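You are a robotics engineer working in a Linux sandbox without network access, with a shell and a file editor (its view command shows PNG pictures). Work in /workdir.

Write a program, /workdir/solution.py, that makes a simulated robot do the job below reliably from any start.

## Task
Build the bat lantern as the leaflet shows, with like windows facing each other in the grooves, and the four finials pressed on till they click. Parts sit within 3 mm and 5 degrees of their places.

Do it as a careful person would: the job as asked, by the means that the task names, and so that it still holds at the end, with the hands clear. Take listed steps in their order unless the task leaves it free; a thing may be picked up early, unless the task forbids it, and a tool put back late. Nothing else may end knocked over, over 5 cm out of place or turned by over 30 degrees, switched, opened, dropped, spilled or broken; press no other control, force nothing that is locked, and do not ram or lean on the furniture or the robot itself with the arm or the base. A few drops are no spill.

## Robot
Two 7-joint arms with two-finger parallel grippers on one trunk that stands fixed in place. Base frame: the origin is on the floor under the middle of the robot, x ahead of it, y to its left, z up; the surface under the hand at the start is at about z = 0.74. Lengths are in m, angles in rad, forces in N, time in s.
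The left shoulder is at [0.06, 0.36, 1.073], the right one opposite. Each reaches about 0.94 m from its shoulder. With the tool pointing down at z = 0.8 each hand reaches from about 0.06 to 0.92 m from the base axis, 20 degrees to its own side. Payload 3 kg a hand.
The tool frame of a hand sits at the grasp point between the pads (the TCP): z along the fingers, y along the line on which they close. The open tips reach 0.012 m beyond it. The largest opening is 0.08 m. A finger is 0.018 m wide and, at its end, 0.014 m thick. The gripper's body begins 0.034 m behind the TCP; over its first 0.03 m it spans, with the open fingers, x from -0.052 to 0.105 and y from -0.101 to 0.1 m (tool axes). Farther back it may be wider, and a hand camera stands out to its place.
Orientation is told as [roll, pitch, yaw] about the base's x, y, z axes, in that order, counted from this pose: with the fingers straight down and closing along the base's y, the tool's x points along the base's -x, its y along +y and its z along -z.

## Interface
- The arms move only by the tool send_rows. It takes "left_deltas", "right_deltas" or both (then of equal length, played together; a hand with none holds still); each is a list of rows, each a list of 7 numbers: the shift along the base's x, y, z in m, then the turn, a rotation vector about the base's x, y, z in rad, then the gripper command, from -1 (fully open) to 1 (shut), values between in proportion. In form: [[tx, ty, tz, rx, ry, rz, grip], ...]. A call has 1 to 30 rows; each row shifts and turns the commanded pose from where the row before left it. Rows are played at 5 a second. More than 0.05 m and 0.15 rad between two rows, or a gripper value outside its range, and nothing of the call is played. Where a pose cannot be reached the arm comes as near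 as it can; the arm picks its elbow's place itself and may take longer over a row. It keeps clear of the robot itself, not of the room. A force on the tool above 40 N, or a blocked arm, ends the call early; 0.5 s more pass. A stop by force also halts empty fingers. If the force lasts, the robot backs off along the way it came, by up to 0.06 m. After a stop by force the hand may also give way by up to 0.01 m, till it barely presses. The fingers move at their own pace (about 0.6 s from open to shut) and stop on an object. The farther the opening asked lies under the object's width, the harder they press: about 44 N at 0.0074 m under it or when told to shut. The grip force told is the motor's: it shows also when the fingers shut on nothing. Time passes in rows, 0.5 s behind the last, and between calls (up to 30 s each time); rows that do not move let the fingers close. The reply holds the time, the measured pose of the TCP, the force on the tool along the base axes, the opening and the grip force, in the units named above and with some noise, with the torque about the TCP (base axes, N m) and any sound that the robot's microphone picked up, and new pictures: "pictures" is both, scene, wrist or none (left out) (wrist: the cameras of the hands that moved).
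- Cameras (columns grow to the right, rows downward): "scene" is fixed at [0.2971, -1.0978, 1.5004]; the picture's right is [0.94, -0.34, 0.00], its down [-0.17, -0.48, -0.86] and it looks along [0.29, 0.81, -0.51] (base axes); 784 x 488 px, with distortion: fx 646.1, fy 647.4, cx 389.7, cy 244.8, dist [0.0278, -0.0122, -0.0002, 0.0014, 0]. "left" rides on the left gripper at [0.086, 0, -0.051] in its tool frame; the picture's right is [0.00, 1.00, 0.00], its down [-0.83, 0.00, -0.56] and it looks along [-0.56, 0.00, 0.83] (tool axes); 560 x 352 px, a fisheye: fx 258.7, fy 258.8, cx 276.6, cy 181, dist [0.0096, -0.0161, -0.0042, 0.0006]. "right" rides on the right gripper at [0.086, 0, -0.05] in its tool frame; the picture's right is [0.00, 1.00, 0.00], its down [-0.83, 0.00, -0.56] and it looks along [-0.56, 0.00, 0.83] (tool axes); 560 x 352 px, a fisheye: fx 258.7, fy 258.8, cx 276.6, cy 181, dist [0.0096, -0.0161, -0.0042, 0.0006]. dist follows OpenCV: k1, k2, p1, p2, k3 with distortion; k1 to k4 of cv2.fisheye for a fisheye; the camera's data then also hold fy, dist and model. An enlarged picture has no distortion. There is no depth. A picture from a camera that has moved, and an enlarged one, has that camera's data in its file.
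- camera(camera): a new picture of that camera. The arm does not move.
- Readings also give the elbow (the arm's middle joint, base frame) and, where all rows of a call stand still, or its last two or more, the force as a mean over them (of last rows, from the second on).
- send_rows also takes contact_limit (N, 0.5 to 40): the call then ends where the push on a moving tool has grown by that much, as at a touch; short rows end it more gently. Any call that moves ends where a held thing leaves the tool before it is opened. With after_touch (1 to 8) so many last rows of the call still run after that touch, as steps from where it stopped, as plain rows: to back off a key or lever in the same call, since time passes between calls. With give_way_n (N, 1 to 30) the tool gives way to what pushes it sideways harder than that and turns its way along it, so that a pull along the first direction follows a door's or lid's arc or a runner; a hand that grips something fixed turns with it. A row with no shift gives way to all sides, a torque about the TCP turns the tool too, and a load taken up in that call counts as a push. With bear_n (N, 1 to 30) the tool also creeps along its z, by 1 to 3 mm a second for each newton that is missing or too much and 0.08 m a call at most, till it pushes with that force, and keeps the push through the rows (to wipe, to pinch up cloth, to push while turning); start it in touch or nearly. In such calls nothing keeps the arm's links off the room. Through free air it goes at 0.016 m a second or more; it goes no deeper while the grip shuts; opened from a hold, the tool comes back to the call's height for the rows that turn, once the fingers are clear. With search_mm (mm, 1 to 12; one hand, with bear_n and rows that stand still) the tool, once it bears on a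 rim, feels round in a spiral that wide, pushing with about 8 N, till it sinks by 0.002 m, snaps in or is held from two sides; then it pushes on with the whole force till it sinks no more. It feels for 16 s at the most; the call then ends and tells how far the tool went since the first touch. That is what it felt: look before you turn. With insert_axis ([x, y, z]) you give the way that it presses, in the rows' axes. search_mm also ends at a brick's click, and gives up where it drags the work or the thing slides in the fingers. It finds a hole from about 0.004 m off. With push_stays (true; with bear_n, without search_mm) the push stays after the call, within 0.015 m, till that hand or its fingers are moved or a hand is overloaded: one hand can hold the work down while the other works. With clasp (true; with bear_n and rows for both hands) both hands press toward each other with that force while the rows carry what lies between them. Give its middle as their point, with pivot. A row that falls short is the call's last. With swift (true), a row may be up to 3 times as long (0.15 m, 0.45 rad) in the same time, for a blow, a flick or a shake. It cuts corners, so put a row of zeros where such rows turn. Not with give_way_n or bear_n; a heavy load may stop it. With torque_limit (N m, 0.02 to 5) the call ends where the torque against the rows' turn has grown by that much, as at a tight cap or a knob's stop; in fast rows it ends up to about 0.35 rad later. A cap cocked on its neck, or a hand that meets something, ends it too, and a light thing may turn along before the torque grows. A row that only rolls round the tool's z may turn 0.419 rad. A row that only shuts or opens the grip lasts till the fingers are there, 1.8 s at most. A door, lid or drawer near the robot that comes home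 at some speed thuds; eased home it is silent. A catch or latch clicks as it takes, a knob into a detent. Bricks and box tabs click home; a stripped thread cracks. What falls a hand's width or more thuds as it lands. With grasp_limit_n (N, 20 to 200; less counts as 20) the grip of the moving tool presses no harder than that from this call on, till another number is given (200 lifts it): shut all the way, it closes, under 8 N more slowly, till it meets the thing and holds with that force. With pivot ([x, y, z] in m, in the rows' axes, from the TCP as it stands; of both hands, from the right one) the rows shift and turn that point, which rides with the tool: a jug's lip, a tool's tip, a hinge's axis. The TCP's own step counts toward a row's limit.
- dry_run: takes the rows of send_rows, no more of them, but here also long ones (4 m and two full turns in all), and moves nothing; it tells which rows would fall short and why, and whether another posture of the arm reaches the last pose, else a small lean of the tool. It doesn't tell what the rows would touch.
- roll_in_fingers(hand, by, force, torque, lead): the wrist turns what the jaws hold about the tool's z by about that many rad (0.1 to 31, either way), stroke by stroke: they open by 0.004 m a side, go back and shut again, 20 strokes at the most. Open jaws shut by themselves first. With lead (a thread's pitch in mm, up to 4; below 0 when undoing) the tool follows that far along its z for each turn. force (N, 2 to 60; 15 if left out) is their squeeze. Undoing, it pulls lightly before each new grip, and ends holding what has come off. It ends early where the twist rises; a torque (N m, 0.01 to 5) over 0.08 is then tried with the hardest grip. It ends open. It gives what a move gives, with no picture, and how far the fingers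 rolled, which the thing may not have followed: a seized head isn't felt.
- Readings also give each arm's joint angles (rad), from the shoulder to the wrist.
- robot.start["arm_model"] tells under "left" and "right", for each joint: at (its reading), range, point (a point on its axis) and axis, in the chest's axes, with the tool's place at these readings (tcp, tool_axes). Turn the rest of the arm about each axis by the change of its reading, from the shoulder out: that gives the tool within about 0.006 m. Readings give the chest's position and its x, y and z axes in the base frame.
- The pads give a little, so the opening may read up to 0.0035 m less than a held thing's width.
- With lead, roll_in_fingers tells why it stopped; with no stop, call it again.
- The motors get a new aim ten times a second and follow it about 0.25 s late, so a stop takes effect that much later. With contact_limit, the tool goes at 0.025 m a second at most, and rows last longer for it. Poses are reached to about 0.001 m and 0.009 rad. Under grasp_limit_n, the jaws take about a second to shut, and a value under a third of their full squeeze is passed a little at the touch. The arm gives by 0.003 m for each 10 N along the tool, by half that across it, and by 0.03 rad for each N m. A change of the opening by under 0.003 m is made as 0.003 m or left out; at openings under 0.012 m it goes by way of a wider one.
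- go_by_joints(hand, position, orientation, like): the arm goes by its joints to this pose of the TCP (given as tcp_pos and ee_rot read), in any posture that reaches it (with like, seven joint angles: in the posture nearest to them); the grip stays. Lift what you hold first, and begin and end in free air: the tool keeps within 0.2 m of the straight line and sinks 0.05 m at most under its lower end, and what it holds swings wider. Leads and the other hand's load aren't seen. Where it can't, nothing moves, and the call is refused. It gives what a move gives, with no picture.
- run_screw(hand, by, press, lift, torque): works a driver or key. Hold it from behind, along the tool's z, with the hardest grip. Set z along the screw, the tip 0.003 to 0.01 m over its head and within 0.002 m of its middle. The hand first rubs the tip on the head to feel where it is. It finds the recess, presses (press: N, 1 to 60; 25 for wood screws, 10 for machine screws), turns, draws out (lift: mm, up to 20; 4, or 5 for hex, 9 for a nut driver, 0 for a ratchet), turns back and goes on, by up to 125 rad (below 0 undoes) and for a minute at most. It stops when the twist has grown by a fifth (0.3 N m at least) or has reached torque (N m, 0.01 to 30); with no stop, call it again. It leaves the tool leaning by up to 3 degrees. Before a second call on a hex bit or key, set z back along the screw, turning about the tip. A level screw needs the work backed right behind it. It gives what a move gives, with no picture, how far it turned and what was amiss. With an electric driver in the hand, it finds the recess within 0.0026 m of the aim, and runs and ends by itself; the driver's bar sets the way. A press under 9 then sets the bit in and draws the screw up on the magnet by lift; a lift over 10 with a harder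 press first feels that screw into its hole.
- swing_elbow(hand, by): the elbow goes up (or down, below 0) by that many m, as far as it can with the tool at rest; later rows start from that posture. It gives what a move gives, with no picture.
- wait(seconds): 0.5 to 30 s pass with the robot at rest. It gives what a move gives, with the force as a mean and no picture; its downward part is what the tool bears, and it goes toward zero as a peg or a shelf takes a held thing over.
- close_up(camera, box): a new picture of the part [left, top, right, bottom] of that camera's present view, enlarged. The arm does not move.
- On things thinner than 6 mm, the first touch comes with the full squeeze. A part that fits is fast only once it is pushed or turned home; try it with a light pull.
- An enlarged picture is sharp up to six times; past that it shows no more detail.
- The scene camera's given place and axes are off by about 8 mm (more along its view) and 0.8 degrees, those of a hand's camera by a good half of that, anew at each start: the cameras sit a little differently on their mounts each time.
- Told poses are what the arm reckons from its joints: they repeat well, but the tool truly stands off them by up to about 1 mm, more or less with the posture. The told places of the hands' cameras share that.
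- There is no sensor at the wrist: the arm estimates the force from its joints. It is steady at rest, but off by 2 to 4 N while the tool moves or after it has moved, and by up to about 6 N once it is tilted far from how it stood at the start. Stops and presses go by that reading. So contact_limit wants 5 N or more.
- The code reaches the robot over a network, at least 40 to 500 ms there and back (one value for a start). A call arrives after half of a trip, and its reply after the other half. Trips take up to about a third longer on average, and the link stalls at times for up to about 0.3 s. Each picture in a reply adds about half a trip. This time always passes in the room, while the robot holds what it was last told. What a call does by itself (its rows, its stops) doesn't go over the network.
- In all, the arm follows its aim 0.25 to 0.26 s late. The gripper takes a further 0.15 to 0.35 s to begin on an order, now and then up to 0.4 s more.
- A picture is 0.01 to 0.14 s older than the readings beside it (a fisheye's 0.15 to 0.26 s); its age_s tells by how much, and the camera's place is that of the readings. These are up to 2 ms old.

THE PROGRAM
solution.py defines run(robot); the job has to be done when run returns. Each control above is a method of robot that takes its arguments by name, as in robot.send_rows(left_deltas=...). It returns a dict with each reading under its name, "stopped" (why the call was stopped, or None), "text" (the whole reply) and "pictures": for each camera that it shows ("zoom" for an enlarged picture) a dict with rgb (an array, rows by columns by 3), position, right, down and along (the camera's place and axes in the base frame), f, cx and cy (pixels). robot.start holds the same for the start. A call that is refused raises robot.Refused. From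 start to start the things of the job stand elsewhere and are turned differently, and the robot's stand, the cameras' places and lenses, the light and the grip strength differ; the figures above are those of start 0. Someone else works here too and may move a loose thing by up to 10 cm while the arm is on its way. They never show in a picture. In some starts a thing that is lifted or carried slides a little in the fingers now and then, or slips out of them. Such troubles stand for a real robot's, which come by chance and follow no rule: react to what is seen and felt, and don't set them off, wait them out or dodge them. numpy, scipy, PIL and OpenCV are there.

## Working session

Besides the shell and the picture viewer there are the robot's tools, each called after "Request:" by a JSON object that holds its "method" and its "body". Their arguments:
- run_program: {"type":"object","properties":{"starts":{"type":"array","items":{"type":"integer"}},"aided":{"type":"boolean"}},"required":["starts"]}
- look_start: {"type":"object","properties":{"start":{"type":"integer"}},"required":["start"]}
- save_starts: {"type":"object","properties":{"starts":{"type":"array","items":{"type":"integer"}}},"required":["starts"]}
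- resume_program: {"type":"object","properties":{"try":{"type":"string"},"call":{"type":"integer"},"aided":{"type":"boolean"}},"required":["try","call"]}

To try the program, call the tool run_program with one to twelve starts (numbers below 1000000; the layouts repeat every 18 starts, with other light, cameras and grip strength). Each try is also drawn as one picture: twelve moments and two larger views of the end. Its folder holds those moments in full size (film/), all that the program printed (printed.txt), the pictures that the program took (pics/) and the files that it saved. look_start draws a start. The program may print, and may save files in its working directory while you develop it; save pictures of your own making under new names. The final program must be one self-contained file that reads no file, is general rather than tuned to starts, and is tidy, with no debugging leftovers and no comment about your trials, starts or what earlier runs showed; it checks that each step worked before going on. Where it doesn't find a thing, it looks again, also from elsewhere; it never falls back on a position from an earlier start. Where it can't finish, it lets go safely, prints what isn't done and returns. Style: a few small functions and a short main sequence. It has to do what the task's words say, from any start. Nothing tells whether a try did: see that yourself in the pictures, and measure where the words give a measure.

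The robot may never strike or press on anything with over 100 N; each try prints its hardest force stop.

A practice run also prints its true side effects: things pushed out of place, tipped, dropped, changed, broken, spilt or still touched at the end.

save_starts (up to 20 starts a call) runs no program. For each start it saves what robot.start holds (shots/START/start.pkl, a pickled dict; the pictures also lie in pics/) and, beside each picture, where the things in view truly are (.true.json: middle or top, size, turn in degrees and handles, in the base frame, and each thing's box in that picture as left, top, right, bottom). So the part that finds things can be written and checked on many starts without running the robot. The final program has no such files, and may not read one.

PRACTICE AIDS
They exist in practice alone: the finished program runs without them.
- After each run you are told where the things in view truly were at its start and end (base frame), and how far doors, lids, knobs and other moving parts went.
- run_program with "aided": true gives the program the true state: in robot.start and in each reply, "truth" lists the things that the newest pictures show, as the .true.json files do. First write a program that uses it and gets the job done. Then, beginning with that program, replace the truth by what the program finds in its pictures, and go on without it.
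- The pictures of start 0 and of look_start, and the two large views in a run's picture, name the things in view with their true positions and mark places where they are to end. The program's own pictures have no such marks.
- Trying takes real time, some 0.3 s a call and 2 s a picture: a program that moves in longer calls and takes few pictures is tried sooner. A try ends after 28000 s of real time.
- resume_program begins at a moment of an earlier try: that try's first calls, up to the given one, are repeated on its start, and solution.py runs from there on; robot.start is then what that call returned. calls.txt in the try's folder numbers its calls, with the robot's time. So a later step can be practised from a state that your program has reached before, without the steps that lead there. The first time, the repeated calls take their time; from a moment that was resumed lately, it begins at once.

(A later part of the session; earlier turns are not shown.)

```bash
cd /workdir && cat src/f_job.py
```

```text
# ---------------------------------------------------------------- the table

LOOKOUTS = [((-0.03, 0.17), 0.38, 0, 22), ((0.05, 0.12), 0.33, -70, 25), ((0.1, 0.08), 0.3, 0, 10),
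            ((-0.18, 0.15), 0.36, 0, 5), ((0, 0.38), 0.34, 0, 25), ((0.08, 0.25), 0.3, 50, 25)]
SURE = 0.55  # the share of its edges that must show for a thing to count as seen
TURN, MOST_TRIES = 7, 40  # steps with one part before another of its kind is taken up, and before giving up


class Bench:
    """What is known of the things on the table, and the looking that keeps it true."""

    def __init__(self, robot):
        self.robot, self.arms = robot, [Arm(robot, side) for side in ("left", "right")]
        self.parts = lantern_parts()
        self.base, self.board, self.working = self.parts[0], None, list(self.arms)

    def things(self, *left_out):
        fixed = [] if self.board is None else [(BOARD, self.board), (BACKDROP, self.board)]
        return fixed + [(part.shape, part.place) for part in self.parts if part.place is not None and part not in left_out]

    def lantern(self):
        return [part for part in self.parts if part.seated]

    def over_base(self, point):
        return self.base.seated and abs(moved(inv(self.base.place), point)[:2]).max() < BASE.half[0]

    def floor(self, point):
        """The height of the base, the mat or the table under a point."""
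        if self.board is None:
            return TABLE_MIDDLE[2]
        x, y, _ = moved(inv(self.board), point) / MM
        return self.board[2, 3] + (16 if self.over_base(point) else 0 if x > -140 and abs(y) < 360 else -6) * MM

    def seat_of(self, part):
        """Where a part belongs, going by where the parts that bear it really stand."""
        planned = np.array([point for _, point in part.supports]) * MM
        found = np.array([moved(bearer.place @ inv(bearer.seat), point) for (bearer, _), point in zip(part.supports, planned)])
        yaw = np.angle(np.vdot(*[(points - points.mean(0)) @ (1, 1j, 0) for points in (planned, found)]))
        return pose(found.mean(0), Z * yaw) @ pose(-planned.mean(0)) @ part.seat

    def in_seat(self, part):
        borne = part.place is not None and all(bearer.seated for bearer, _ in part.supports)
        return borne and apart(part.shape, part.place, self.seat_of(part)) < 3.5 * MM

    def use(self, arm):
        """Takes any other arm aside, to where its camera watches the work."""
        for other in self.working:
            if other is not arm:
                other.travel(other.viewpoint(TABLE_MIDDLE + 0.12 * Z, 0.56, -50, 66), self.things())
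        self.working = [arm] if arm else []

    def lookouts(self, near=None):
        """Takes the hands to one lookout after another, first to some that face a given point."""
        middle = TABLE_MIDDLE if self.board is None else self.board[:3, 3]
        arms = sorted(self.arms, key=lambda arm: arm not in self.working)
        tools = [(arm, arm.viewpoint(near * (1, 1, 0) + middle * Z, 0.3, heading, 22))
                 for arm in arms for heading in (0, -80) if near is not None]
        tools += [(arm, arm.viewpoint(middle + (x, y * arm.sign, 0), *angle)) for (x, y), *angle in LOOKOUTS for arm in arms]
        for arm, tool in tools:
            if tool is not None and gap(hand(tool, 0), self.things()) > 0.02:
                self.use(arm)
                arm.set_opening(0)
                arm.travel(tool, self.things())
                view = arm.look()
                arm.mat = mat_tint(view, middle[2]) if arm.mat is None else arm.mat
                yield arm, view

    def fit_lantern(self, view, guess, near, far, held=()):
        """The base's pose by a picture of all that is seated, or None if that does not show."""
        whole = joined([(part.shape, inv(self.base.place) @ part.place) for part in self.lantern()])
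        place, share = fit_near_or_far(whole, guess, [view], near, far, self.things(*self.lantern()) + list(held))
        return place if share > SURE else None

    def follow_lantern(self, view, spread, held=()):
        """Sets the lantern's place by a picture, if it shows there within some mm of where it was."""
        level = at(*self.base.place[:2, 3] / MM, self.board[2, 3] / MM, yaw_of(self.base.place))
        near, far = ((wide, wide, 0.3, 0.1, 0.1, wide / 2) for wide in (spread, 4 * spread))
        place = self.fit_lantern(view, level, near, far, held)
        motion = np.eye(4) if place is None else place @ inv(self.base.place)
        for part in self.lantern():
            part.place = motion @ part.place
        return place is not None

    def side_views(self, arm, points):
        """A close-up by the arm that watches, set right by where the lantern shows in it; none if it does not."""
        other = next(other for other in self.arms if other is not arm)
        view = other.look(np.concatenate([points] + [part.corners() for part in self.lantern()]))
        solids = arm.solids(arm.tool)
        view.screens += solids[:3]
        place = self.fit_lantern(view, self.base.place, (1.5, 1.5, 1.5, 0.05, 0.05, 0.2), (3, 3, 3, 0.05, 0.05, 0.3), solids[3:])
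        if place is None:
            return []
        view.camera = self.base.place @ inv(place) @ view.camera
        return [view]

    def lantern_views(self, arm, points):
        """Close-ups of the lantern and the points by both arms. Follows the lantern, if it has moved."""
        view = arm.look(np.concatenate([points] + [part.corners() for part in self.lantern()]))
        shows = self.follow_lantern(view, 2, arm.solids(arm.tool)[3:])
        sides = self.side_views(arm, points)
        if not shows and not sides:
            any(self.follow_lantern(wide, 13) for _, wide in self.lookouts())
            raise Trouble("the lantern has moved")
        return [view] + sides

    def refit(self, part, views, near, far, held=()):
        """Sets a part's pose by pictures, if it shows in them."""
        place, share = fit_part(part.shape, part.place, views, near, far, self.things(part) + list(held))
        if share > SURE:
            free = not part.seated and not self.over_base(place[:3, 3])
            part.place = grounded(part.shape, place, views[0], self.floor(place[:3, 3])) if free else place
        return share > SURE

    def recognise(self, arm, kind, guesses):
        """The pose of a part of this kind that a close look shows near one of the guesses, or None."""
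        shape, things = kind.shape, self.things()
        around = np.concatenate([moved(guess, shape.corners) for guess in guesses])
        views = [arm.look(around)] + (self.side_views(arm, around) if self.base.seated else [])
        place, share = best_guess(shape, guesses, views, things)
        inside = moved(place, 0.75 * shape.cloud + 0.25 * shape.middle)
        shown = coloured(views[0], kind, inside[None], arm.mat)[0] & views[0].sees(inside, things)
        taken = any(other.distance(moved(inv(there) @ place, [shape.middle]))[0] < 0 for other, there in things)
        sure = share > SURE + 0.1 and shown.mean() > 0.25 and not taken
        return grounded(shape, place, views[0], self.floor(moved(place, shape.middle))) if sure else None

    def sunk(self, part):
        """Where a part would stop if it sank straight down from where it was last seen."""
        place, floor = part.last_seen, self.floor(part.middle())
        while lowest([(part.shape, place)]) > floor + MM and gap([(part.shape, place)], self.things()) > -MM:
            place = raised(place, -MM)
        return place

    def guesses(self, arm, view, part):
        """Batches of poses that are worth a close look for a missing part."""
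        lost = part.last_seen is not None
        if lost and view.sees(moved(place := self.sunk(part), part.shape.corners), []).all():
            yield [place]
        low = [other for other in self.parts if other.shape in (BASE, FRAME) and part.shape is not FRAME]
        for spot in colour_spots(view, part.kind, self.things(*low), TABLE_MIDDLE[2] + 0.008, arm.mat)[:7]:
            for tumbled in (False, True)[:1 + lost]:
                yield list(rests_at(view, part.kind, spot, self.floor(spot), tumbled))

    def search(self, parts, near=None):
        """Finds parts by their colour and shape, from as many lookouts as it takes."""
        for arm, view in self.lookouts(near):
            for kind in KINDS.values():
                missing = [part for part in parts if part.kind is kind and part.place is None]
                for guesses in self.guesses(arm, view, missing[0]) if missing else []:
                    next(part for part in missing if part.place is None).place = self.recognise(arm, kind, guesses)
                    if missing[-1].place is not None:
                        break
            if all(part.place is not None for part in parts):
                return
        raise Trouble("not found: " + ", ".join(part.kind.name for part in parts if part.place is None))

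    def find_again(self, part):
        """Searches for a lost part, then measures from two sides how it lies."""
        self.search([part], None if part.last_seen is None else part.middle())
        views = [arm.look(part.corners()) for arm, _ in islice(self.lookouts(part.middle()), 2)]
        if not self.refit(part, views, (2, 2, 2, 3, 3, 3), (5, 5, 8, 8, 8, 5)):
            part.lose()

    def survey(self):
        """Finds the base, sets up the cameras on it, then finds the holders and the loose parts."""
        self.base.place = None
        self.use(None)
        self.search([self.base])
        base = at(*self.base.place[:2, 3] / MM, TABLE_MIDDLE[2] / MM, (yaw_of(self.base.place) + 45) % 90 - 45)
        for arm in self.arms:
            self.use(arm)
            base = arm.calibrate(base, self.things())
        views = [view for _, view in islice(self.lookouts(), 2)]
        self.base.place, self.base.seated = base, True
        fits = [fit(BOARD, base, views, (wide, wide, 0.3, 0.05, 0.05, wide / 5), self.things()) for wide in (5, 50, 50, 50)]
        self.board = best_fit(fits)[0]
        for part in self.parts:
            if part.holder is not None:
                part.place = self.board @ part.holder
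        for shapes in ((CANDLE, ROOF), (FINIAL,)):
            with suppress(Trouble):
                self.search([part for part in self.parts if part.shape in shapes])


# ---------------------------------------------------------------- choosing

def free_spots(bench, near, things):
    """Three roomy spots, away from the lantern, that both arms reach."""
    spots = moved(bench.board, np.array(list(product((-190, *range(-100, 131, 30)), range(-320, 321, 40), [0]))) * MM)
    spots[:, 2] = [bench.floor(spot) for spot in spots]
    room = np.min([shape.distance(moved(inv(place), spots + 0.01 * Z)) for shape, place in things], axis=0)
    merit = np.minimum(room, 0.07) + np.minimum(norm(spots - bench.base.place[:3, 3], axis=1), 0.18)
    merit -= np.max([norm(spots - arm.pivots[0], axis=1) for arm in bench.arms], axis=0) / 8
    merit -= norm(spots - near, axis=1) / 30
    for _ in range(3):
        spot = spots[merit.argmax()]
        merit -= norm(spots - spot, axis=1) < 0.1
        yield spot


def spare_places(bench, part, things):
    """Goals on free spots: standing, or lying, best with the top away from the robot."""
    lying = [spin(Z, heading) @ rest @ spin(Z, roll)
             for rest, heading, roll in product(part.kind.rests[1:], range(0, 360, 90), (0, 180))]
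    attitudes = [(attitude, 20 if attitude[0, 2] > 0.5 else 23) for attitude in lying]
    leans = {CANDLE: (-15, 0, 15), FINIAL: (-15, 0, 15), ROOF: (-15, 0, 15), POST: (0,), FRAME: (0,)}.get(part.shape, ())
    attitudes += [(spin(Z, yaw) @ spin(Y, lean), abs(lean) / 15 + (12 if tilt(part.place) < 30 else 5))
                  for yaw in range(0, 360, 30) for lean in leans]
    goals = []
    for spot in free_spots(bench, part.middle(), things):
        visits = sum(norm(tool[:3, 3] - spot) < 0.06 for tool in part.grasps)
        goals += [(resting(part.shape, attitude, spot), cost + 3 * visits, False) for attitude, cost in attitudes]
    return goals


def plan_for(bench, part, seat, things):
    """The easiest way to take a part to its seat, if that is wanted, or to a free spot."""
    yaws = range(0, 360, max(30, 360 // part.kind.turns)) if seat else ()
    seats = [(bench.seat_of(part) @ spin(Z, yaw), 0, True) for yaw in yaws]
    return best_plan(bench.arms, part, seats + spare_places(bench, part, things), things, bench.floor)


def shut_in_later(bench, part):
    """Whether a finial lies where it is easier to take now than once the lantern stands."""
    if part.shape is not FINIAL or part.place is None or tilt(part.place) < 30 or part.tries > 2:
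        return False
    walls = [other for other in bench.parts if other.shape not in (FINIAL, ROOF)]
    built = [(wall.shape, bench.base.place @ wall.seat) for wall in walls]
    later = plan_for(bench, part, False, bench.things(part, *walls) + built)
    if later and later.cost < 25:
        return False
    now = plan_for(bench, part, False, bench.things(part))
    return now is not None and (later is None or now.cost < later.cost - 2)


def in_the_way(bench, part):
    """A loose neighbour that keeps the hands off a part, and the plan to set it aside; else None."""
    loose = [other for other in bench.parts if other is not part and not other.seated and other.place is not None]
    loose.sort(key=lambda other: norm(other.middle() - part.middle()))
    for count, other in enumerate(loose[:6], 1):
        if plan_for(bench, part, False, bench.things(part, *loose[:count])):
            plan = plan_for(bench, other, False, bench.things(other))
            return plan and (other, plan)
    return None


def next_part(bench):
    """The part to work on and whether its turn to be seated has come; (None, False) when all are seated."""
    waiting = [part for part in bench.parts if not part.seated]
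    due = min((part for part in waiting if part.kind is waiting[0].kind), key=lambda part: part.tries // TURN, default=None)
    lost = (part for part in waiting if part.place is None and part.last_seen is not None and part.tries < 10)
    early = (part for part in waiting if due.shape not in (BASE, FINIAL, ROOF) and shut_in_later(bench, part))
    part = next(chain(lost, early), due)
    return part, part is due


# ---------------------------------------------------------------- handling

def pick(bench, part, plan):
    """Hovers over a part, looks whether it is still there, and lifts it."""
    arm, grip, expected = plan.arm, plan.grip, part.place
    bench.use(arm)
    arm.set_opening(grip.width + SLACK)
    arm.travel(raised(grasp(part.place @ plan.turn, part.shape, grip), 0.055), bench.things())
    views = [arm.look(part.corners())] + (bench.side_views(arm, part.corners()) if part.shape in (BAT, STAR) else [])
    if not bench.refit(part, views, (3, 3, 0.8, 2, 2, 4), (5, 5, 0.8, 3, 3, 8)):
        part.lose()
        raise Trouble(f"the {part.kind.name} is not where it was seen")
    tool = grasp(part.place @ plan.turn, part.shape, grip, MM)
    part.grasps.append(arm.tool if tool is None else tool)
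    if tool is None or apart(part.shape, part.place, expected) > 6 * MM:
        raise Trouble(f"the {part.kind.name} has moved")
    if arm.settle(raised(tool, 8 * MM), np.zeros(3), 0.8 * MM):
        arm.feel(raised(tool, -4 * MM * by_edges(grip)))
    hold = inv(tool) @ part.place @ plan.turn
    hold[:3, 3] += moved(inv(arm.tool), tool[:3, 3]) * (1, 0, 1)
    part.lose()
    if arm.tool[2, 3] > tool[2, 3] + 3 * MM:
        raise Trouble(f"the fingers met something beside the {part.kind.name}")
    arm.set_opening(0)
    arm.play([])
    if not grip.width / 2 < arm.opening < grip.width + 1.5 * MM:
        raise Trouble(f"the {part.kind.name} is not between the fingers")
    arm.part, arm.width, arm.hold, arm.snapped = part, arm.opening, hold, False
    arm.play([raised(arm.tool, 0.02)], 5 * MM)


def check_hold(bench, arm, views):
    """Sees how the part sits in the fingers now."""
    far = (5, 0.7, 5, 3, 8, 10) if arm.part.shape is ROOF else (5, 0.7, 5, 1, 8, 1)
    place, _ = fit_near_or_far(arm.part.shape, arm.tool @ arm.hold, views, (1.2, 0.4, 1.2, 0.7, 1.5, 0.7), far,
                               bench.things(), arm.tool)
    arm.hold = inv(arm.tool) @ place


def aim(bench, arm, turn):
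    """Hovers over the seat, looks at the part and at what will bear it. Gives the part's goal."""
    part = arm.part
    bearers = list(dict.fromkeys(bearer for bearer, _ in part.supports if bearer is not bench.base))
    arm.travel(raised(bench.seat_of(part), part.kind.depth + 0.025) @ turn @ inv(arm.hold), bench.things())
    views = bench.lantern_views(arm, moved(arm.tool @ arm.hold, part.shape.corners))
    check_hold(bench, arm, views)
    for bearer in bearers:
        bench.refit(bearer, views, (0.7, 0.7, 0.4, 0.7, 0.7, 1.5), (1.5, 1.5, 1, 2, 2, 2), arm.solids(arm.tool)[3:])
    return bench.seat_of(part) @ turn


def lower(arm, goal, force):
    """Lowers the held part till it bears with a force. Tells how high over its goal it stops."""
    way = (arm.tool @ arm.hold)[2, 3] - goal[2, 3] + (4 + 0.35 * force) * MM
    arm.play([raised(arm.tool, -way)], MM, contact_limit=force)
    return (arm.tool @ arm.hold)[2, 3] - goal[2, 3]


def push_in(arm, goal):
    """Lowers the held part straight into its seat, feeling for the way in if it lands on the rim."""
    shape, depth = arm.part.shape, arm.part.kind.depth
    if not arm.settle(raised(goal @ inv(arm.hold), depth + 2.5 * MM), arm.hold[:3, 3], 0.4 * MM):
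        return False
    left = lower(arm, goal, 7)
    if left > depth - 2.5 * MM and shape is not FRAME:
        arm.bear(10, search_mm=3)
        left = lower(arm, goal, 7)
    if left > depth - 2.5 * MM:
        return False
    if shape is FINIAL:
        arm.bear(24)
        return True
    return left < 2 * MM or lower(arm, goal, 12) < 2.5 * MM


def slide_in(arm, goal, early, attempt):
    """Puts one corner of the held window into its groove, then the other, and slides it down."""
    aside = (0, 0.5, -0.5)[attempt % 3]
    rim = raised(goal, arm.part.kind.depth)
    tools = [rim @ at(x, aside, z) @ spin(Y, roll) @ inv(arm.hold) for x, z, roll in
             ((-1.5, 4.4, 4), (-1.5, -0.8, 4), (1.2, -0.8, 4), (1.2, -6, 4), (0, -12, 0))]
    if not arm.settle(tools[0], arm.hold[:3, 3], 0.5 * MM) or arm.play(tools[1:], MM, contact_limit=7)["stopped"]:
        return False
    tool = raised(goal @ inv(arm.hold), early)
    arm.play([raised(tool, 5 * MM)], 4 * MM, contact_limit=10)
    if arm.tool[2, 3] < tool[2, 3] + 8 * MM:
        arm.play([raised(tool, 0 if early else -3 * MM)], MM, contact_limit=8)
    return arm.tool[2, 3] < tool[2, 3] + 5 * MM


def let_go(bench, arm, expected, near, far):
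    """Opens the fingers, rises and looks where the part has come to rest."""
    part, arm.part = arm.part, None
    part.place, part.snapped = expected, arm.snapped
    arm.set_opening(arm.width + SLACK)
    arm.play([raised(arm.tool, 0.02), raised(arm.tool, 0.05)], 0.01)
    views = bench.lantern_views(arm, part.corners()) if bench.over_base(part.middle()) else [arm.look(part.corners())]
    if not bench.refit(part, views, near, far):
        part.lose()
        raise Trouble(f"the {part.kind.name} did not stay where it was put")


def insert(bench, arm, plan):
    """Sets the held part into its seat, aiming anew each time that it does not go in."""
    part = arm.part
    turn, early = inv(bench.seat_of(part)) @ plan.goal, early_release(plan.grip)
    for attempt in range(6):
        goal = aim(bench, arm, turn)
        if slide_in(arm, goal, early, attempt) if part.shape in (BAT, STAR) else push_in(arm, goal):
            return let_go(bench, arm, goal @ inv(turn), (1, 1, 1, 1, 1, 2), (2, 2, 4 + early / MM / 3, 3, 3, 3))
        arm.play([raised(arm.tool, goal[2, 3] + part.kind.depth + 0.025 - (arm.tool @ arm.hold)[2, 3])], 5 * MM)
    raise Trouble(f"the {part.kind.name} does not go in")


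def put_aside(bench, arm, goal):
    """Sets the held part down on a free spot."""
    shape = arm.part.shape
    arm.travel(raised(goal, 0.03) @ inv(arm.hold), bench.things())
    held = moved(arm.tool @ arm.hold, shape.corners)
    check_hold(bench, arm, [arm.look(held)] + bench.side_views(arm, held))
    tool, floor = goal @ inv(arm.hold), lowest([(shape, goal)])
    tool = raised(tool, floor - lowest(hand(tool, arm.width + SLACK) + arm.solids(tool)[3:]))
    arm.play([raised(tool, 6 * MM)], 0.01)
    arm.feel(raised(tool, -5 * MM))
    rest = pose(goal[:3, 3], np.cross(goal[:3, 2], Z) * (tilt(goal) < 30)) @ pose(-goal[:3, 3]) @ goal
    let_go(bench, arm, raised(rest, floor - lowest([(shape, rest)])), (3, 3, 0.5, 1, 1, 5), (6, 6, 0.5, 1, 1, 10))


def poke(bench, arm, tool):
    """Lowers the shut fingers to a pose, or till they touch something."""
    bench.use(arm)
    arm.set_opening(0)
    arm.travel(raised(tool, 0.04), bench.things())
    arm.settle(raised(tool, 8 * MM), np.zeros(3), 0.8 * MM)
    arm.play([tool], 1.5 * MM, contact_limit=7)


def press(bench, finial):
    """Presses a finial that sits on its pin down with a fingertip, listening for its click."""
    others = bench.things(finial)
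    for arm, tool in pokes(bench.arms, [(moved(finial.place, 19 * MM * Z), 0)], [0]):
        if crowding(arm, tool, 0, others, bench.board[2, 3], 0.04) < 5:
            arm.snapped = False
            poke(bench, arm, tool)
            arm.bear(30)
            arm.play([raised(arm.tool, 0.05)], 0.01)
            finial.snapped = arm.snapped
            break
    if not finial.snapped:
        raise Trouble("the finial has not clicked")


def sweep(bench, part):
    """Sweeps a part that cannot be grasped where it lies into the open, with a fingertip."""
    way = best_sweep(bench.arms, part, bench.things(part), bench.floor(part.middle()))
    if way is None:
        part.lose()
        raise Trouble(f"there is no way to get at the {part.kind.name}")
    arm, tool, shift = way
    poke(bench, arm, tool)
    part.place = pose(shift) @ part.place
    part.lose()
    tool = raised(tool, max(0, arm.tool[2, 3] - MM - tool[2, 3]))
    arm.play([tool, pose(shift) @ tool], 4 * MM, contact_limit=15)
    arm.play([pose(-5 * MM * unit(shift)) @ arm.tool, raised(arm.tool, 0.05)], 0.01)


def carry(bench, part, plan):
    pick(bench, part, plan)
    insert(bench, plan.arm, plan) if plan.seats else put_aside(bench, plan.arm, plan.goal)


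def advance(bench, part, due):
    """Takes the next step with a part: finds it, presses it home, moves it, lets its like go first, or frees it."""
    if part is bench.base:
        return bench.survey()
    if part.place is None:
        bench.find_again(part)
    elif part.shape is FINIAL and bench.in_seat(part):
        press(bench, part)
    elif plan := plan_for(bench, part, due, bench.things(part)):
        carry(bench, part, plan)
    elif part.tries < TURN and not any(map(bench.over_base, part.corners())):
        part.tries = TURN
    elif obstacle := in_the_way(bench, part):
        carry(bench, *obstacle)
    else:
        sweep(bench, part)
    part.seated = bench.in_seat(part) and (part.snapped or part.shape is not FINIAL)


def recover(bench):
    """Sets down whatever is held, and lifts the hands clear."""
    for arm in [arm for arm in bench.arms if arm.part or arm in bench.working]:
        with suppress(Trouble, bench.robot.Refused):
            if arm.part:
                held = arm.tool @ arm.hold
                bench.use(arm)
                put_aside(bench, arm, resting(arm.part.shape, held, next(free_spots(bench, held[:3, 3], bench.things()))))
        if arm.part:
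            arm.part.last_seen, arm.part = arm.tool @ arm.hold, None
        arm.set_opening(arm.opening + SLACK)
        arm.play([raised(arm.tool, max(0, 0.96 - arm.tool[2, 3]))], 0.01)


def run(robot):
    bench = Bench(robot)
    part, due = next_part(bench)
    while part and part.tries < MOST_TRIES:
        part.tries += 1
        try:
            advance(bench, part, due)
        except (Trouble, robot.Refused) as trouble:
            print(trouble)
            recover(bench)
        part, due = next_part(bench)
    bench.use(None)
    missing = [part.kind.name for part in bench.parts if not part.seated]
    print("Not done: " + ", ".join(missing) if missing else "The lantern is built.")
```

```bash
cd /workdir && cat src/a_geo.py src/b_shapes.py src/d_arm.py
```

```text
"""Builds the bat lantern: candle, posts, windows, top frame, finials, roof.

Every part is found by fitting its shape to the edges in the hand cameras' pictures. Grasps are
planned against what was found, and each part is aimed by sight, felt home and then looked at.
Poses are 4 x 4 matrices in the base frame; shapes are written in mm.
"""
from collections import namedtuple
from contextlib import suppress
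from copy import copy
from functools import cache
from itertools import chain, islice, product, takewhile

import cv2
import numpy as np
from numpy.linalg import inv, norm
from scipy.optimize import least_squares
from scipy.spatial import ConvexHull, KDTree
from scipy.spatial.transform import Rotation

MM, DEG = 0.001, np.pi / 180
X, Y, Z = np.eye(3)
RANDOM = np.random.default_rng(1)
TABLE_MIDDLE = np.array([0.66, 0, 0.746])


# ---------------------------------------------------------------- geometry

def pose(shift=(0, 0, 0), turn=(0, 0, 0)):
    """The rigid motion that turns by a rotation vector and then shifts."""
    motion = np.eye(4)
    motion[:3, :3] = cv2.Rodrigues(np.array(turn, float))[0]
    motion[:3, 3] = shift
    return motion


def spin(axis, degrees):
    return pose(turn=axis * degrees * DEG)


def at(x, y, z, yaw=0):
    return pose(np.array([x, y, z]) * MM, Z * yaw * DEG)


def raised(place, height):
    return pose(Z * height) @ place


def tilt(place):
    """Degrees between a pose's z axis and the vertical, up or down."""
    return np.arccos(np.minimum(abs(place[..., 2, 2]), 1)) / DEG


def yaw_of(place):
    return np.arctan2(place[1, 0], place[0, 0]) / DEG


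def moved(motion, points):
    return np.asarray(points) @ motion[:3, :3].T + motion[:3, 3]


def step_between(start, goal):
    """Shift and rotation vector, along the base axes, that lead from one pose to another."""
    turn = Rotation.from_matrix(goal[:3, :3] @ start[:3, :3].T).as_rotvec()
    return np.r_[goal[:3, 3] - start[:3, 3], turn]


def unit(vectors):
    return vectors / np.maximum(norm(vectors, axis=-1, keepdims=True), 1e-12)


def rectangle(half_x, half_y, z, x=0, y=0):
    return np.array([(x + i * half_x, y + j * half_y, z) for i, j in zip((1, -1, -1, 1, 1), (1, 1, -1, -1, 1))])


def circle(radius, z, x=0, y=0):
    angles = np.arange(0, 361, 15) * DEG
    return np.c_[x + radius * np.cos(angles), y + radius * np.sin(angles), np.full(25, z)]


def block(half_x, half_y, low, high, x=0, y=0):
    return np.r_[rectangle(half_x, half_y, low, x, y), rectangle(half_x, half_y, high, x, y)]


def lathed(*profile):
    return np.concatenate([circle(radius, z) for z, radius in profile])


def hull_edges(hull):
    """Each edge of a convex body as its two ends and the normals of its two faces."""
    for face, (triangle, neighbours) in enumerate(zip(hull.simplices, hull.neighbors)):
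        for corner, other in zip(triangle, neighbours):
            normals = hull.equations[[face, other], :3]
            if other > face and normals[0] @ normals[1] < 0.9999:
                yield (*hull.points[triangle[triangle != corner]], *normals)


class Shape:
    """A rigid thing made of convex bodies, with lines (points, normal) marked on their faces."""

    def __init__(self, bodies, marks=(), spacing=1.2):
        hulls = [ConvexHull(body * MM) for body in bodies]
        self.bodies = [np.unique(hull.equations.round(6), axis=0) for hull in hulls]
        edges = [edge for hull in hulls for edge in hull_edges(hull)]
        edges += [(a * MM, b * MM, normal, normal)
                  for outline, normal in marks for a, b in zip(outline, outline[1:])]
        edges = np.array(edges)
        self.corners = np.unique(edges[:, :2].reshape(-1, 3).round(6), axis=0)
        counts = np.ceil(norm(edges[:, 1] - edges[:, 0], axis=1) / (spacing * MM)).astype(int)
        shares = np.concatenate([(np.arange(count) + 0.5) / count for count in counts])
        edges = np.repeat(edges, counts, axis=0)
        self.points = edges[:, 0] + shares[:, None] * (edges[:, 1] - edges[:, 0])
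        self.tangents, self.normals = unit(edges[:, 1] - edges[:, 0]), edges[:, 2:]
        bend = (edges[:, 2] * edges[:, 3]).sum(1)
        self.drawn = (bend < 0.7) | (bend > 0.9999)
        cells = np.round(self.points / (4 * MM))
        self.cloud = np.r_[self.corners, self.points[np.unique(cells, axis=0, return_index=True)[1]]]
        self.middle = (self.corners.min(0) + self.corners.max(0)) / 2
        self.half = self.corners.max(0) - self.middle
        self.radius = norm(self.corners - self.middle, axis=1).max()

    def distance(self, points):
        """How far points lie outside the shape, never overrated; below zero inside."""
        return np.min([(points @ body[:, :3].T + body[:, 3]).max(1) for body in self.bodies], axis=0)

    def hides(self, points, eye, margin=-0.2 * MM):
        """Which of the points the shape, grown by the margin, hides from an eye."""
        hidden = np.zeros(len(points), bool)
        for body in self.bodies:
            height = points @ body[:, :3].T + body[:, 3] - margin
            climb = (eye - points) @ body[:, :3].T
            crossing = -height / np.where(abs(climb) < 1e-12, 1e-12, climb)
            enters = np.where(climb < 0, crossing, 0).max(1).clip(0)
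            leaves = np.where(climb >= 0, crossing, 1).min(1).clip(None, 1)
            hidden |= enters < leaves
        return hidden


def joined(things):
    """One shape, to be seen in pictures, that is made of several (shape, pose)."""
    whole = copy(things[0][0])
    whole.bodies = [body @ inv(place) for shape, place in things for body in shape.bodies]
    whole.points = np.concatenate([moved(place, shape.points) for shape, place in things])
    whole.tangents = np.concatenate([shape.tangents @ place[:3, :3].T for shape, place in things])
    whole.normals = np.concatenate([shape.normals @ place[:3, :3].T for shape, place in things])
    whole.drawn = np.concatenate([shape.drawn for shape, _ in things])
    whole.radius = norm(whole.points - whole.middle, axis=1).max()
    return whole


def gap(solids, things, least=0.03):
    """The least distance between two lists of (shape, pose), up to a limit."""
    for (solid, here), (thing, there) in product(solids, things):
        relative = inv(there) @ here
        if norm(moved(relative, solid.middle) - thing.middle) < solid.radius + thing.radius + least:
            for shape, points in ((thing, moved(relative, solid.cloud)), (solid, moved(inv(relative), thing.cloud))):
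                near = (abs(points - shape.middle) < shape.half + least).all(1)
                least = shape.distance(points[near]).min(initial=least) if near.any() else least
    return least


def lowest(solids):
    return min(moved(place, shape.corners)[:, 2].min() for shape, place in solids)


def resting(shape, attitude, spot):
    """The pose of a shape that is turned like the attitude, with its middle over a spot and its lowest point level with it."""
    place = pose(spot - moved(attitude, shape.middle)) @ attitude
    return raised(place, spot[2] - lowest([(shape, place)]))


def apart(shape, here, there):
    """How far a shape in one pose is from filling its place in another."""
    return KDTree(moved(here, shape.corners)).query(moved(there, shape.corners))[0].max()


# ---------------------------------------------------------------- the kit

CORNERS = [(40, -40), (40, 40), (-40, -40), (-40, 40)]
SOCKETS = [(-10, 165), (65, 165), (-10, 235), (65, 235)]
STANDS = [(40, -150), (110, -150), (40, -260), (110, -260)]
DOWN, LYING = spin(Y, 180), spin(Y, 90)


def window_shape(half_figure):
    figure = half_figure + [(-x, z) for x, z in half_figure[::-1] if x]
    pane = [(x * 18.1 + 8 * np.cos(a), 45 + z * 28.4 + 8 * np.sin(a))
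            for quarter, (x, z) in enumerate(((1, 1), (-1, 1), (-1, -1), (1, -1)))
            for a in (quarter * 90 + np.arange(0, 91, 30)) * DEG]
    return Shape([block(34.5, 1.5, 0, 90)], [(np.array([(x, depth * side, z) for x, z in line + line[:1]]), Y * side)
                                             for line, depth in ((pane, 0.45), (figure, 0.75)) for side in (1, -1)])


def post_shape():
    groove = np.array([(9, y, z) for y, z in ((-2.1, 100.5), (-2.1, 9.5), (2.1, 9.5), (2.1, 100.5))])
    marks = [(moved(turn, outline), moved(turn, normal)) for turn in (spin(Z, a) for a in range(0, 360, 90))
             for outline, normal in ((groove, X), (rectangle(2, 2.1, 100.5, 7)[:4], Z))]
    return Shape([block(5, 5, 0, 9.5), block(9, 9, 9.5, 100.5), lathed((100.5, 3), (114.5, 3), (116, 1.5))], marks)


def frame_shape():
    """The top frame is seen as one slab with marks, and it is in the way as four bars."""
    frame = Shape([block(52, 52, -3, 3)], [(outline, Z * side) for side in (1, -1) for outline in
                                           [rectangle(29, 29, 3 * side)] + [circle(3.4, 3 * side, *xy) for xy in CORNERS]])
    frame.bodies = Shape([moved(spin(Z, a), block(11.5, 52, -3, 3, 40.5)) for a in range(0, 360, 90)]).bodies
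    return frame


BASE = Shape([block(56, 56, 0, 16)], [(circle(15.6, 16), Z)] + [(rectangle(5.3, 5.3, 16, *xy), Z) for xy in CORNERS])
CANDLE = Shape([lathed((0, 15), (38.5, 15), (40, 13.5)), lathed((39, 2), (43.5, 3.9), (46, 4.3), (52, 3.1), (59, 0.2))])
POST = post_shape()
BAT = window_shape([(0, 38.1), (2.6, 42.8), (6.3, 39.9), (9.1, 44.4), (13.6, 41.7), (16.7, 47.1), (22.8, 46.3),
                    (19.4, 53), (12.1, 55.5), (7.9, 51.2), (3.6, 50.3), (2.8, 55.7), (1.6, 53)])
STAR = window_shape([(0, 65.1), (4.7, 52.6), (17.9, 51.9), (7.8, 43.7), (11.1, 30.6), (0, 37.9)])
FRAME = frame_shape()
FINIAL = Shape([lathed((0, 7.5), (12, 7.5), (15.5, 6.1), (22, 0.5))], [(circle(3.3, 0), -Z)], spacing=0.6)
ROOF = Shape([block(28.1, 28.1, 0, 6), np.r_[block(33, 33, 6, 7.2), rectangle(6.7, 6.7, 35.4)],
              lathed((35.4, 6.5), (49, 6.5), (51, 4.8))])
BOARD = Shape([block(11.2, 11.2, 0, 9, *xy) for xy in SOCKETS] + [block(8, 40.8, 0, 12, *xy) for xy in STANDS]
              + [block(59, 4, 0, 9, -60, y) for y in (-128, -172)], [(rectangle(260, 360, 0, 120), Z)], spacing=3)
BACKDROP = Shape([np.r_[rectangle(100, 212, 0, 278), rectangle(5, 212, 262, 333)], block(10, 600, 0, 600, 395)], spacing=8)

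Grip = namedtuple("Grip", "site width cost clearance")
Kind = namedtuple("Kind", "name shape tint turns depth rests grips")


def grips(site, width, most_lean, cost=0, clearance=1.2):
    """Ways to hold a part by a site, with the fingers closing along the site's y and their tips clear of the floor."""
    return [Grip(site @ spin(Y, lean) @ DOWN, width * MM, cost, clearance * MM)
            for lean in range(-most_lean, most_lean + 1, 15)]


def askew_site(shape, degrees):
    """The site between the two spots where the pads meet a lying shape that is turned against them."""
    turn = spin(X, degrees) @ LYING
    reach = shape.corners @ turn[:3, 1]
    return pose(np.mean([shape.corners[abs(reach - end) < 0.6 * MM].mean(0) for end in (reach.min(), reach.max())], 0)) @ turn


POST_GRIPS = [grip for z, cost in ((89, 0), (75, 4), (60, 4), (42, 6), (25, 6))
              for grip in grips(at(0, 0, z), 18, 120, cost) + grips(at(7, 0, z) @ LYING, 18, 30, cost + 10, clearance=11)]
WINDOW_GRIPS = grips(at(0, 0, 79), 3, 15) + [grip for z, cost in ((80, 2), (62, 5), (40, 8), (15, 8))
                                             for grip in grips(at(0, 0, z, 90), 69, 135, cost, clearance=0)]
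FINIAL_GRIPS = grips(at(0, 0, 10.5), 15, 105) + [grip for askew, cost in ((15, 5), (30, 12), (45, 12), (60, 3), (75, 3), (90, 3))
                                                 for turn in {askew, 180 - askew, 180 + askew, 360 - askew}
                                                 for grip in grips(askew_site(FINIAL, turn), 23, 30, cost)]
UPRIGHT_OR_LYING = [np.eye(4), LYING]
WINDOW_RESTS = [np.eye(4), spin(X, 90)]
KINDS = {kind.name: kind for kind in (
    Kind("base", BASE, (0.44, 0.38, 0.9), 4, 0, [np.eye(4)], []),
    Kind("candle", CANDLE, (0.17, 0.14, 0.9), 36, 6 * MM, UPRIGHT_OR_LYING, grips(at(0, 0, 30), 30, 90)),
    Kind("post", POST, (0.84, 0.88, -1.9), 4, 9.5 * MM, UPRIGHT_OR_LYING, POST_GRIPS),
    Kind("bat window", BAT, (1.37, 2.1, -0.8), 2, 91 * MM, WINDOW_RESTS, WINDOW_GRIPS),
    Kind("star window", STAR, (1.03, -1.7, -2), 2, 91 * MM, WINDOW_RESTS, WINDOW_GRIPS),
    Kind("top frame", FRAME, (0.44, 0.38, 0.9), 4, 15.5 * MM, [np.eye(4)],
         grips(at(0, 40.5, 0), 23, 30) + grips(at(0, 40.5, 0, 180), 23, 30)),
    Kind("finial", FINIAL, (0.49, 1.15, 0), 12, 9.5 * MM, UPRIGHT_OR_LYING, FINIAL_GRIPS),
    Kind("roof", ROOF, (-0.98, 0.73, -1), 4, 6 * MM, [np.eye(4)], grips(at(0, 0, 46.5), 13, 30)))}


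class Part:
    """One piece: its seat on the base, the points of other parts that bear it, and where it is now."""

    def __init__(self, name, seat, supports=(), holder=None):
        self.kind, self.shape = KINDS[name], KINDS[name].shape
        self.seat, self.supports, self.holder = seat, supports, holder
        self.place, self.last_seen, self.seated, self.snapped = None, None, False, False
        self.tries, self.grasps = 0, []

    def lose(self):
        self.place, self.last_seen = None, self.place

    def corners(self):
        return moved(self.place, self.shape.corners)

    def middle(self):
        return moved(self.last_seen if self.place is None else self.place, self.shape.middle)


def lantern_parts():
    """All parts in the leaflet's order."""
    base = Part("base", np.eye(4))
    on_base = [(base, (*xy, 16)) for xy in CORNERS]
    posts = [Part("post", at(*xy, 6.5), on_base, at(*socket, 0)) for xy, socket in zip(CORNERS, SOCKETS)]
    windows = []
    for name, (x, y), stand in zip(["bat window"] * 2 + ["star window"] * 2, [(40, 0), (-40, 0), (0, 40), (0, -40)], STANDS):
        grooves = [(post, ((4 * u + x) / 5, (4 * v + y) / 5, 107)) for post, (u, v) in zip(posts, CORNERS) if u == x or v == y]
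        windows.append(Part(name, at(x, y, 16, 90 if x else 0), grooves, at(*stand, 0, 90)))
    frame = Part("top frame", at(0, 0, 110), [(post, (*xy, 122)) for post, xy in zip(posts, CORNERS)], at(-60, -150, 12))
    on_frame = [(frame, (*xy, 113)) for xy in CORNERS]
    return [base, Part("candle", at(0, 0, 10), on_base), *posts, *windows, frame,
            *[Part("finial", at(*xy, 113), on_frame) for xy in CORNERS], Part("roof", at(0, 0, 107), on_frame)]


# ---------------------------------------------------------------- the arms

FINGER = Shape([block(9, 7, -6, 12, 0, 7), np.r_[rectangle(9, 7, -6, 0, 9), rectangle(11, 10, -34, 0, 17)]], spacing=3)
PALM = Shape([np.r_[rectangle(24, 100, -34), block(32, 100, -100, -50)], block(13, 18, -77, -43, -39),
              np.array([(x, y, z) for x, z in ((85, -45), (106, -64), (84, -80), (30, -90), (30, -70)) for y in (-22, 22)]),
              lathed((-260, 48), (-100, 48))], spacing=4)
PAD_EDGES = (([(7.2, 42, 11.2), (7.2, 50.7, 11.2), (8.6, 49.9, -5.2)], X),
             ([(7.6, 48.6, -5.5), (-8.6, 48.6, -5.5), (-8.6, 42, -5.5)], -Z))
OPEN_PADS = Shape([], [(np.array(line) * (1, side, 1), normal) for line, normal in PAD_EDGES for side in (1, -1)], 0.3)
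WIDEST = 0.08


class Trouble(Exception):
    """A step did not go as it should."""


def hand(tool, opening):
    return [(FINGER, tool @ spin(Z, side) @ pose(Y * opening / 2)) for side in (0, 180)] + [(PALM, tool)]


class Arm:
    """One arm with its gripper and camera. While it holds a part, part.place is tool @ hold."""

    def __init__(self, robot, side):
        self.robot, self.side, self.sign = robot, side, 1 if side == "left" else -1
        self.grip, self.part, self.hold, self.width = -1.0, None, None, 0
        self.mount, self.mat, self.snapped = np.eye(4), None, False
        self.read(robot.start)
        model = robot.start["arm_model"][side]
        self.axes, self.pivots = unit(np.array(model["axis"])), np.add(model["point"], robot.start["chest position"])
        self.first_joints, self.first_tool = self.joints, self.tool
        self.limits = np.array(model["range"]) + (0.12, -0.12)
        self.limits[[3, 5], 0] = 0.65, 0.25
        self.lens = robot.start["pictures"][side]
        self.eye = inv(self.tool) @ View(self.lens).told

    def read(self, reply):
        turn = Rotation.from_euler("xyz", reply[f"{self.side}_ee_rot"]).as_rotvec()
        self.tool = pose(reply[f"{self.side}_tcp_pos"], turn) @ DOWN
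        self.joints, self.opening = np.array(reply[f"{self.side}_joint angles"]), reply[f"{self.side}_opening"]

    def forward(self, joints):
        """The tool's pose at these joint angles, and each joint's axis and pivot."""
        motion, axes, pivots = np.eye(4), [], []
        for axis, pivot, angle in zip(self.axes, self.pivots, joints - self.first_joints):
            axes.append(motion[:3, :3] @ axis)
            pivots.append(moved(motion, pivot))
            turn = pose(turn=axis * angle)
            turn[:3, 3] = pivot - turn[:3, :3] @ pivot
            motion = motion @ turn
        return motion @ self.first_tool, np.array(axes), np.array(pivots)

    def posture(self, goal):
        """Joint angles, well inside their ranges and with the elbow up, that reach a pose; else None."""
        joints = np.array([0, 0.2, 0, 1.9, 0, 0.9, 0])
        joints[6] = step_between(self.forward(joints)[0], goal)[3:] @ self.axes[6]
        for _ in range(25):
            tool, axes, pivots = self.forward(joints)
            error = step_between(tool, goal)
            if norm(error) < 1e-3:
                joints[6] = (joints[6] - self.limits[6, 0]) % (2 * np.pi) + self.limits[6, 0]
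                return joints if ((joints > self.limits[:, 0]) & (joints < self.limits[:, 1])).all() else None
            slopes = np.c_[np.cross(axes, tool[:3, 3] - pivots), axes].T * (1, 1, 0, 1, 1, 1, 1)
            change = slopes.T @ np.linalg.solve(slopes @ slopes.T + 1e-4 * np.eye(6), error)
            joints += change / max(1, 2.5 * norm(change))
        return None

    def solids(self, tool):
        return hand(tool, self.opening) + ([(self.part.shape, tool @ self.hold)] if self.part else [])

    def play(self, waypoints, stride=0.04, rests=1, **options):
        """Moves straight through the poses. Gives the last reply."""
        rows = []
        for start, goal in zip([self.tool, *waypoints], waypoints):
            step = step_between(start, goal)
            count = int(max(norm(step[:3]) / stride, norm(step[3:]) / 0.14) + 0.99) or 1
            rows += [[*(step / count).tolist(), self.grip]] * count
        rows += [[0.0] * 6 + [self.grip]] * rests
        for first in range(0, len(rows), 30):
            reply = self.robot.send_rows(**{f"{self.side}_deltas": rows[first:first + 30]}, **options)
            self.read(reply)
            self.snapped |= "snap" in reply["text"].partition("heard")[2]
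            if self.part and self.opening < self.width / 2:
                part, self.part = self.part, None
                part.last_seen = self.tool @ self.hold
                raise Trouble(f"the {part.kind.name} slipped out of the fingers")
            if reply["stopped"]:
                break
        return reply

    def set_opening(self, opening):
        self.grip = float(1 - 2 * min(opening, WIDEST) / WIDEST)
        self.play([])

    def feel(self, goal):
        """Creeps down to a pose, and eases off if it touches something on the way."""
        if self.play([goal], 1.5 * MM, contact_limit=7)["stopped"]:
            self.play([raised(self.tool, 0.6 * MM)])

    def bear(self, force, **options):
        """Pushes straight down with a force."""
        self.play([], rests=8, bear_n=force, insert_axis=[0, 0, -1], **options)

    def settle(self, goal, tip, tolerance):
        """Comes down to a pose again and again, till a point of the tool is sideways where it should be."""
        for _ in range(4):
            if self.play([raised(goal, 3 * MM), goal], 4 * MM, contact_limit=10)["stopped"]:
                return False
            if norm((moved(self.tool, tip) - moved(goal, tip))[:2]) < tolerance:
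                break
        return True

    def travel(self, goal, things):
        """Goes up, across at the least height that clears the things, and down to the goal."""
        joints = self.posture(goal)
        if joints is None:
            raise Trouble(f"the {self.side} arm cannot reach that far")
        count = int(max(norm(goal[:3, 3] - self.tool[:3, 3]) / 0.04, abs(joints - self.joints).max() / 0.12)) + 1
        path = np.array([self.forward(between)[0] for between in np.linspace(self.joints, joints, count + 1)])
        path[0], path[-1] = self.tool, goal
        path[:, :3, 3] = np.linspace(self.tool[:3, 3], goal[:3, 3], count + 1)
        for height in np.arange(path[:, 2, 3].min(), 1.1, 0.02):
            path[:, 2, 3] = path[:, 2, 3].clip(height)
            if count == 1 or all(gap(self.solids(tool), things) > 0.015 for tool in path):
                break
        stopped = self.play([*path[int(path[0, 2, 3] == self.tool[2, 3]):], goal])["stopped"]
        if stopped or norm(step_between(self.tool, goal) * np.repeat([10, 1], 3)) > 0.06:
            raise Trouble(f"the {self.side} arm did not arrive: {stopped}")

    def viewpoint(self, target, distance, heading, slant):
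        """The tool pose from which the camera sees a target: slanted from above, and more so if that is out of reach."""
        tools = [spin(Z, heading * self.sign) @ spin(Y, 34 - slant - more) @ DOWN for more in (0, 12, 24)]
        tools = [pose(target - moved(tool @ self.eye, Z * distance)) @ tool for tool in tools]
        return next((tool for tool in tools if self.posture(tool) is not None), None)

    def look(self, points=None):
        """The camera's whole view, or a close-up of the points."""
        if points is None:
            picture = self.robot.camera(camera=self.side)["pictures"][self.side]
        else:
            size = np.array(self.lens["rgb"].shape[1::-1])
            pixels = lens_pixels(self.lens, moved(inv(self.tool @ self.eye @ self.mount), points)).clip(0, size)
            half = np.clip(np.ptp(pixels, axis=0).max() / 2 + 20, 47, size[1] / 2)
            middle = ((pixels.min(0) + pixels.max(0)) / 2).clip(half, size - half)
            box = np.r_[middle - half, middle + half].round().astype(int).tolist()
            picture = self.robot.close_up(camera=self.side, box=box)["pictures"]["zoom"]
        view = View(picture, self.mount)
        self.tool = view.told @ inv(self.eye)
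        view.screens = self.solids(self.tool)[:2]
        return view

    def pad_sights(self):
        """The corners of the open pads, and where close-ups show them, as (view, points, pixels)."""
        self.set_opening(WIDEST)
        corners = OPEN_PADS.corners
        views = [self.look(moved(self.tool, corners[corners[:, 1] * side > 0])) for side in (-1, 1)]
        for view in views:
            view.screens = []
        rough = [fit(OPEN_PADS, self.tool, views, (5, 5, 5, 0.5, 0.5, 0.5))[0] for _ in range(6)]
        found, share = best_fit(fit(OPEN_PADS, guess, views, (1, 1, 1, 0.5, 0.5, 0.5)) for guess in rough)
        return [(view, moved(self.tool, corners), view.pixels(moved(found, corners))) for view in views if share > 0.7]

    def calibrate(self, base, things):
        """Finds how the camera sits on the hand, from its own pads and the base. Gives the base's pose."""
        pads = self.pad_sights()
        sights, top = [], rectangle(56, 56, 16)[:4] * MM

        def misfit(x):
            mount, corners = pose(x[:3], x[3:6]), moved(base @ pose(x[6:9], Z * x[9]), top)
            errors = [x[:10] / (0.005, 0.005, 0.005, 0.01, 0.01, 0.01, 0.05, 0.05, 0.001, 0.1), x[10:] / 0.0004]
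            errors += [(view.pixels(points, view.told @ mount) - pixels) / 3 for view, points, pixels in pads]
            errors += [(view.pixels(corners + slack, view.told @ mount) - pixels) / 0.3
                       for (view, pixels), slack in zip(sights, x[10:].reshape(-1, 3))]
            return np.concatenate([error.ravel() for error in errors])

        x = least_squares(misfit, np.zeros(19), x_scale=MM).x
        for angle in ((0.33, 0, 40), (0.26, -80, 25), (0.22, 20, 25)):
            self.mount, guess = pose(x[:3], x[3:6]), base @ pose(x[6:9], Z * x[9])
            if (tool := self.viewpoint(moved(guess, top).mean(0), *angle)) is None:
                continue
            self.travel(tool, things)
            view = self.look(moved(guess, top))
            found, share = fit(BASE, guess, [view], (6, 6, 3, 0.7, 0.7, 2))
            if share > 0.5:
                sights.append((view, view.pixels(moved(found, top))))
                x = least_squares(misfit, x, x_scale=MM).x
        if len(sights) < 2:
            raise Trouble("the base is not where it was seen")
        self.mount = pose(x[:3], x[3:6])
        return base @ pose(x[6:9], Z * x[9])
```

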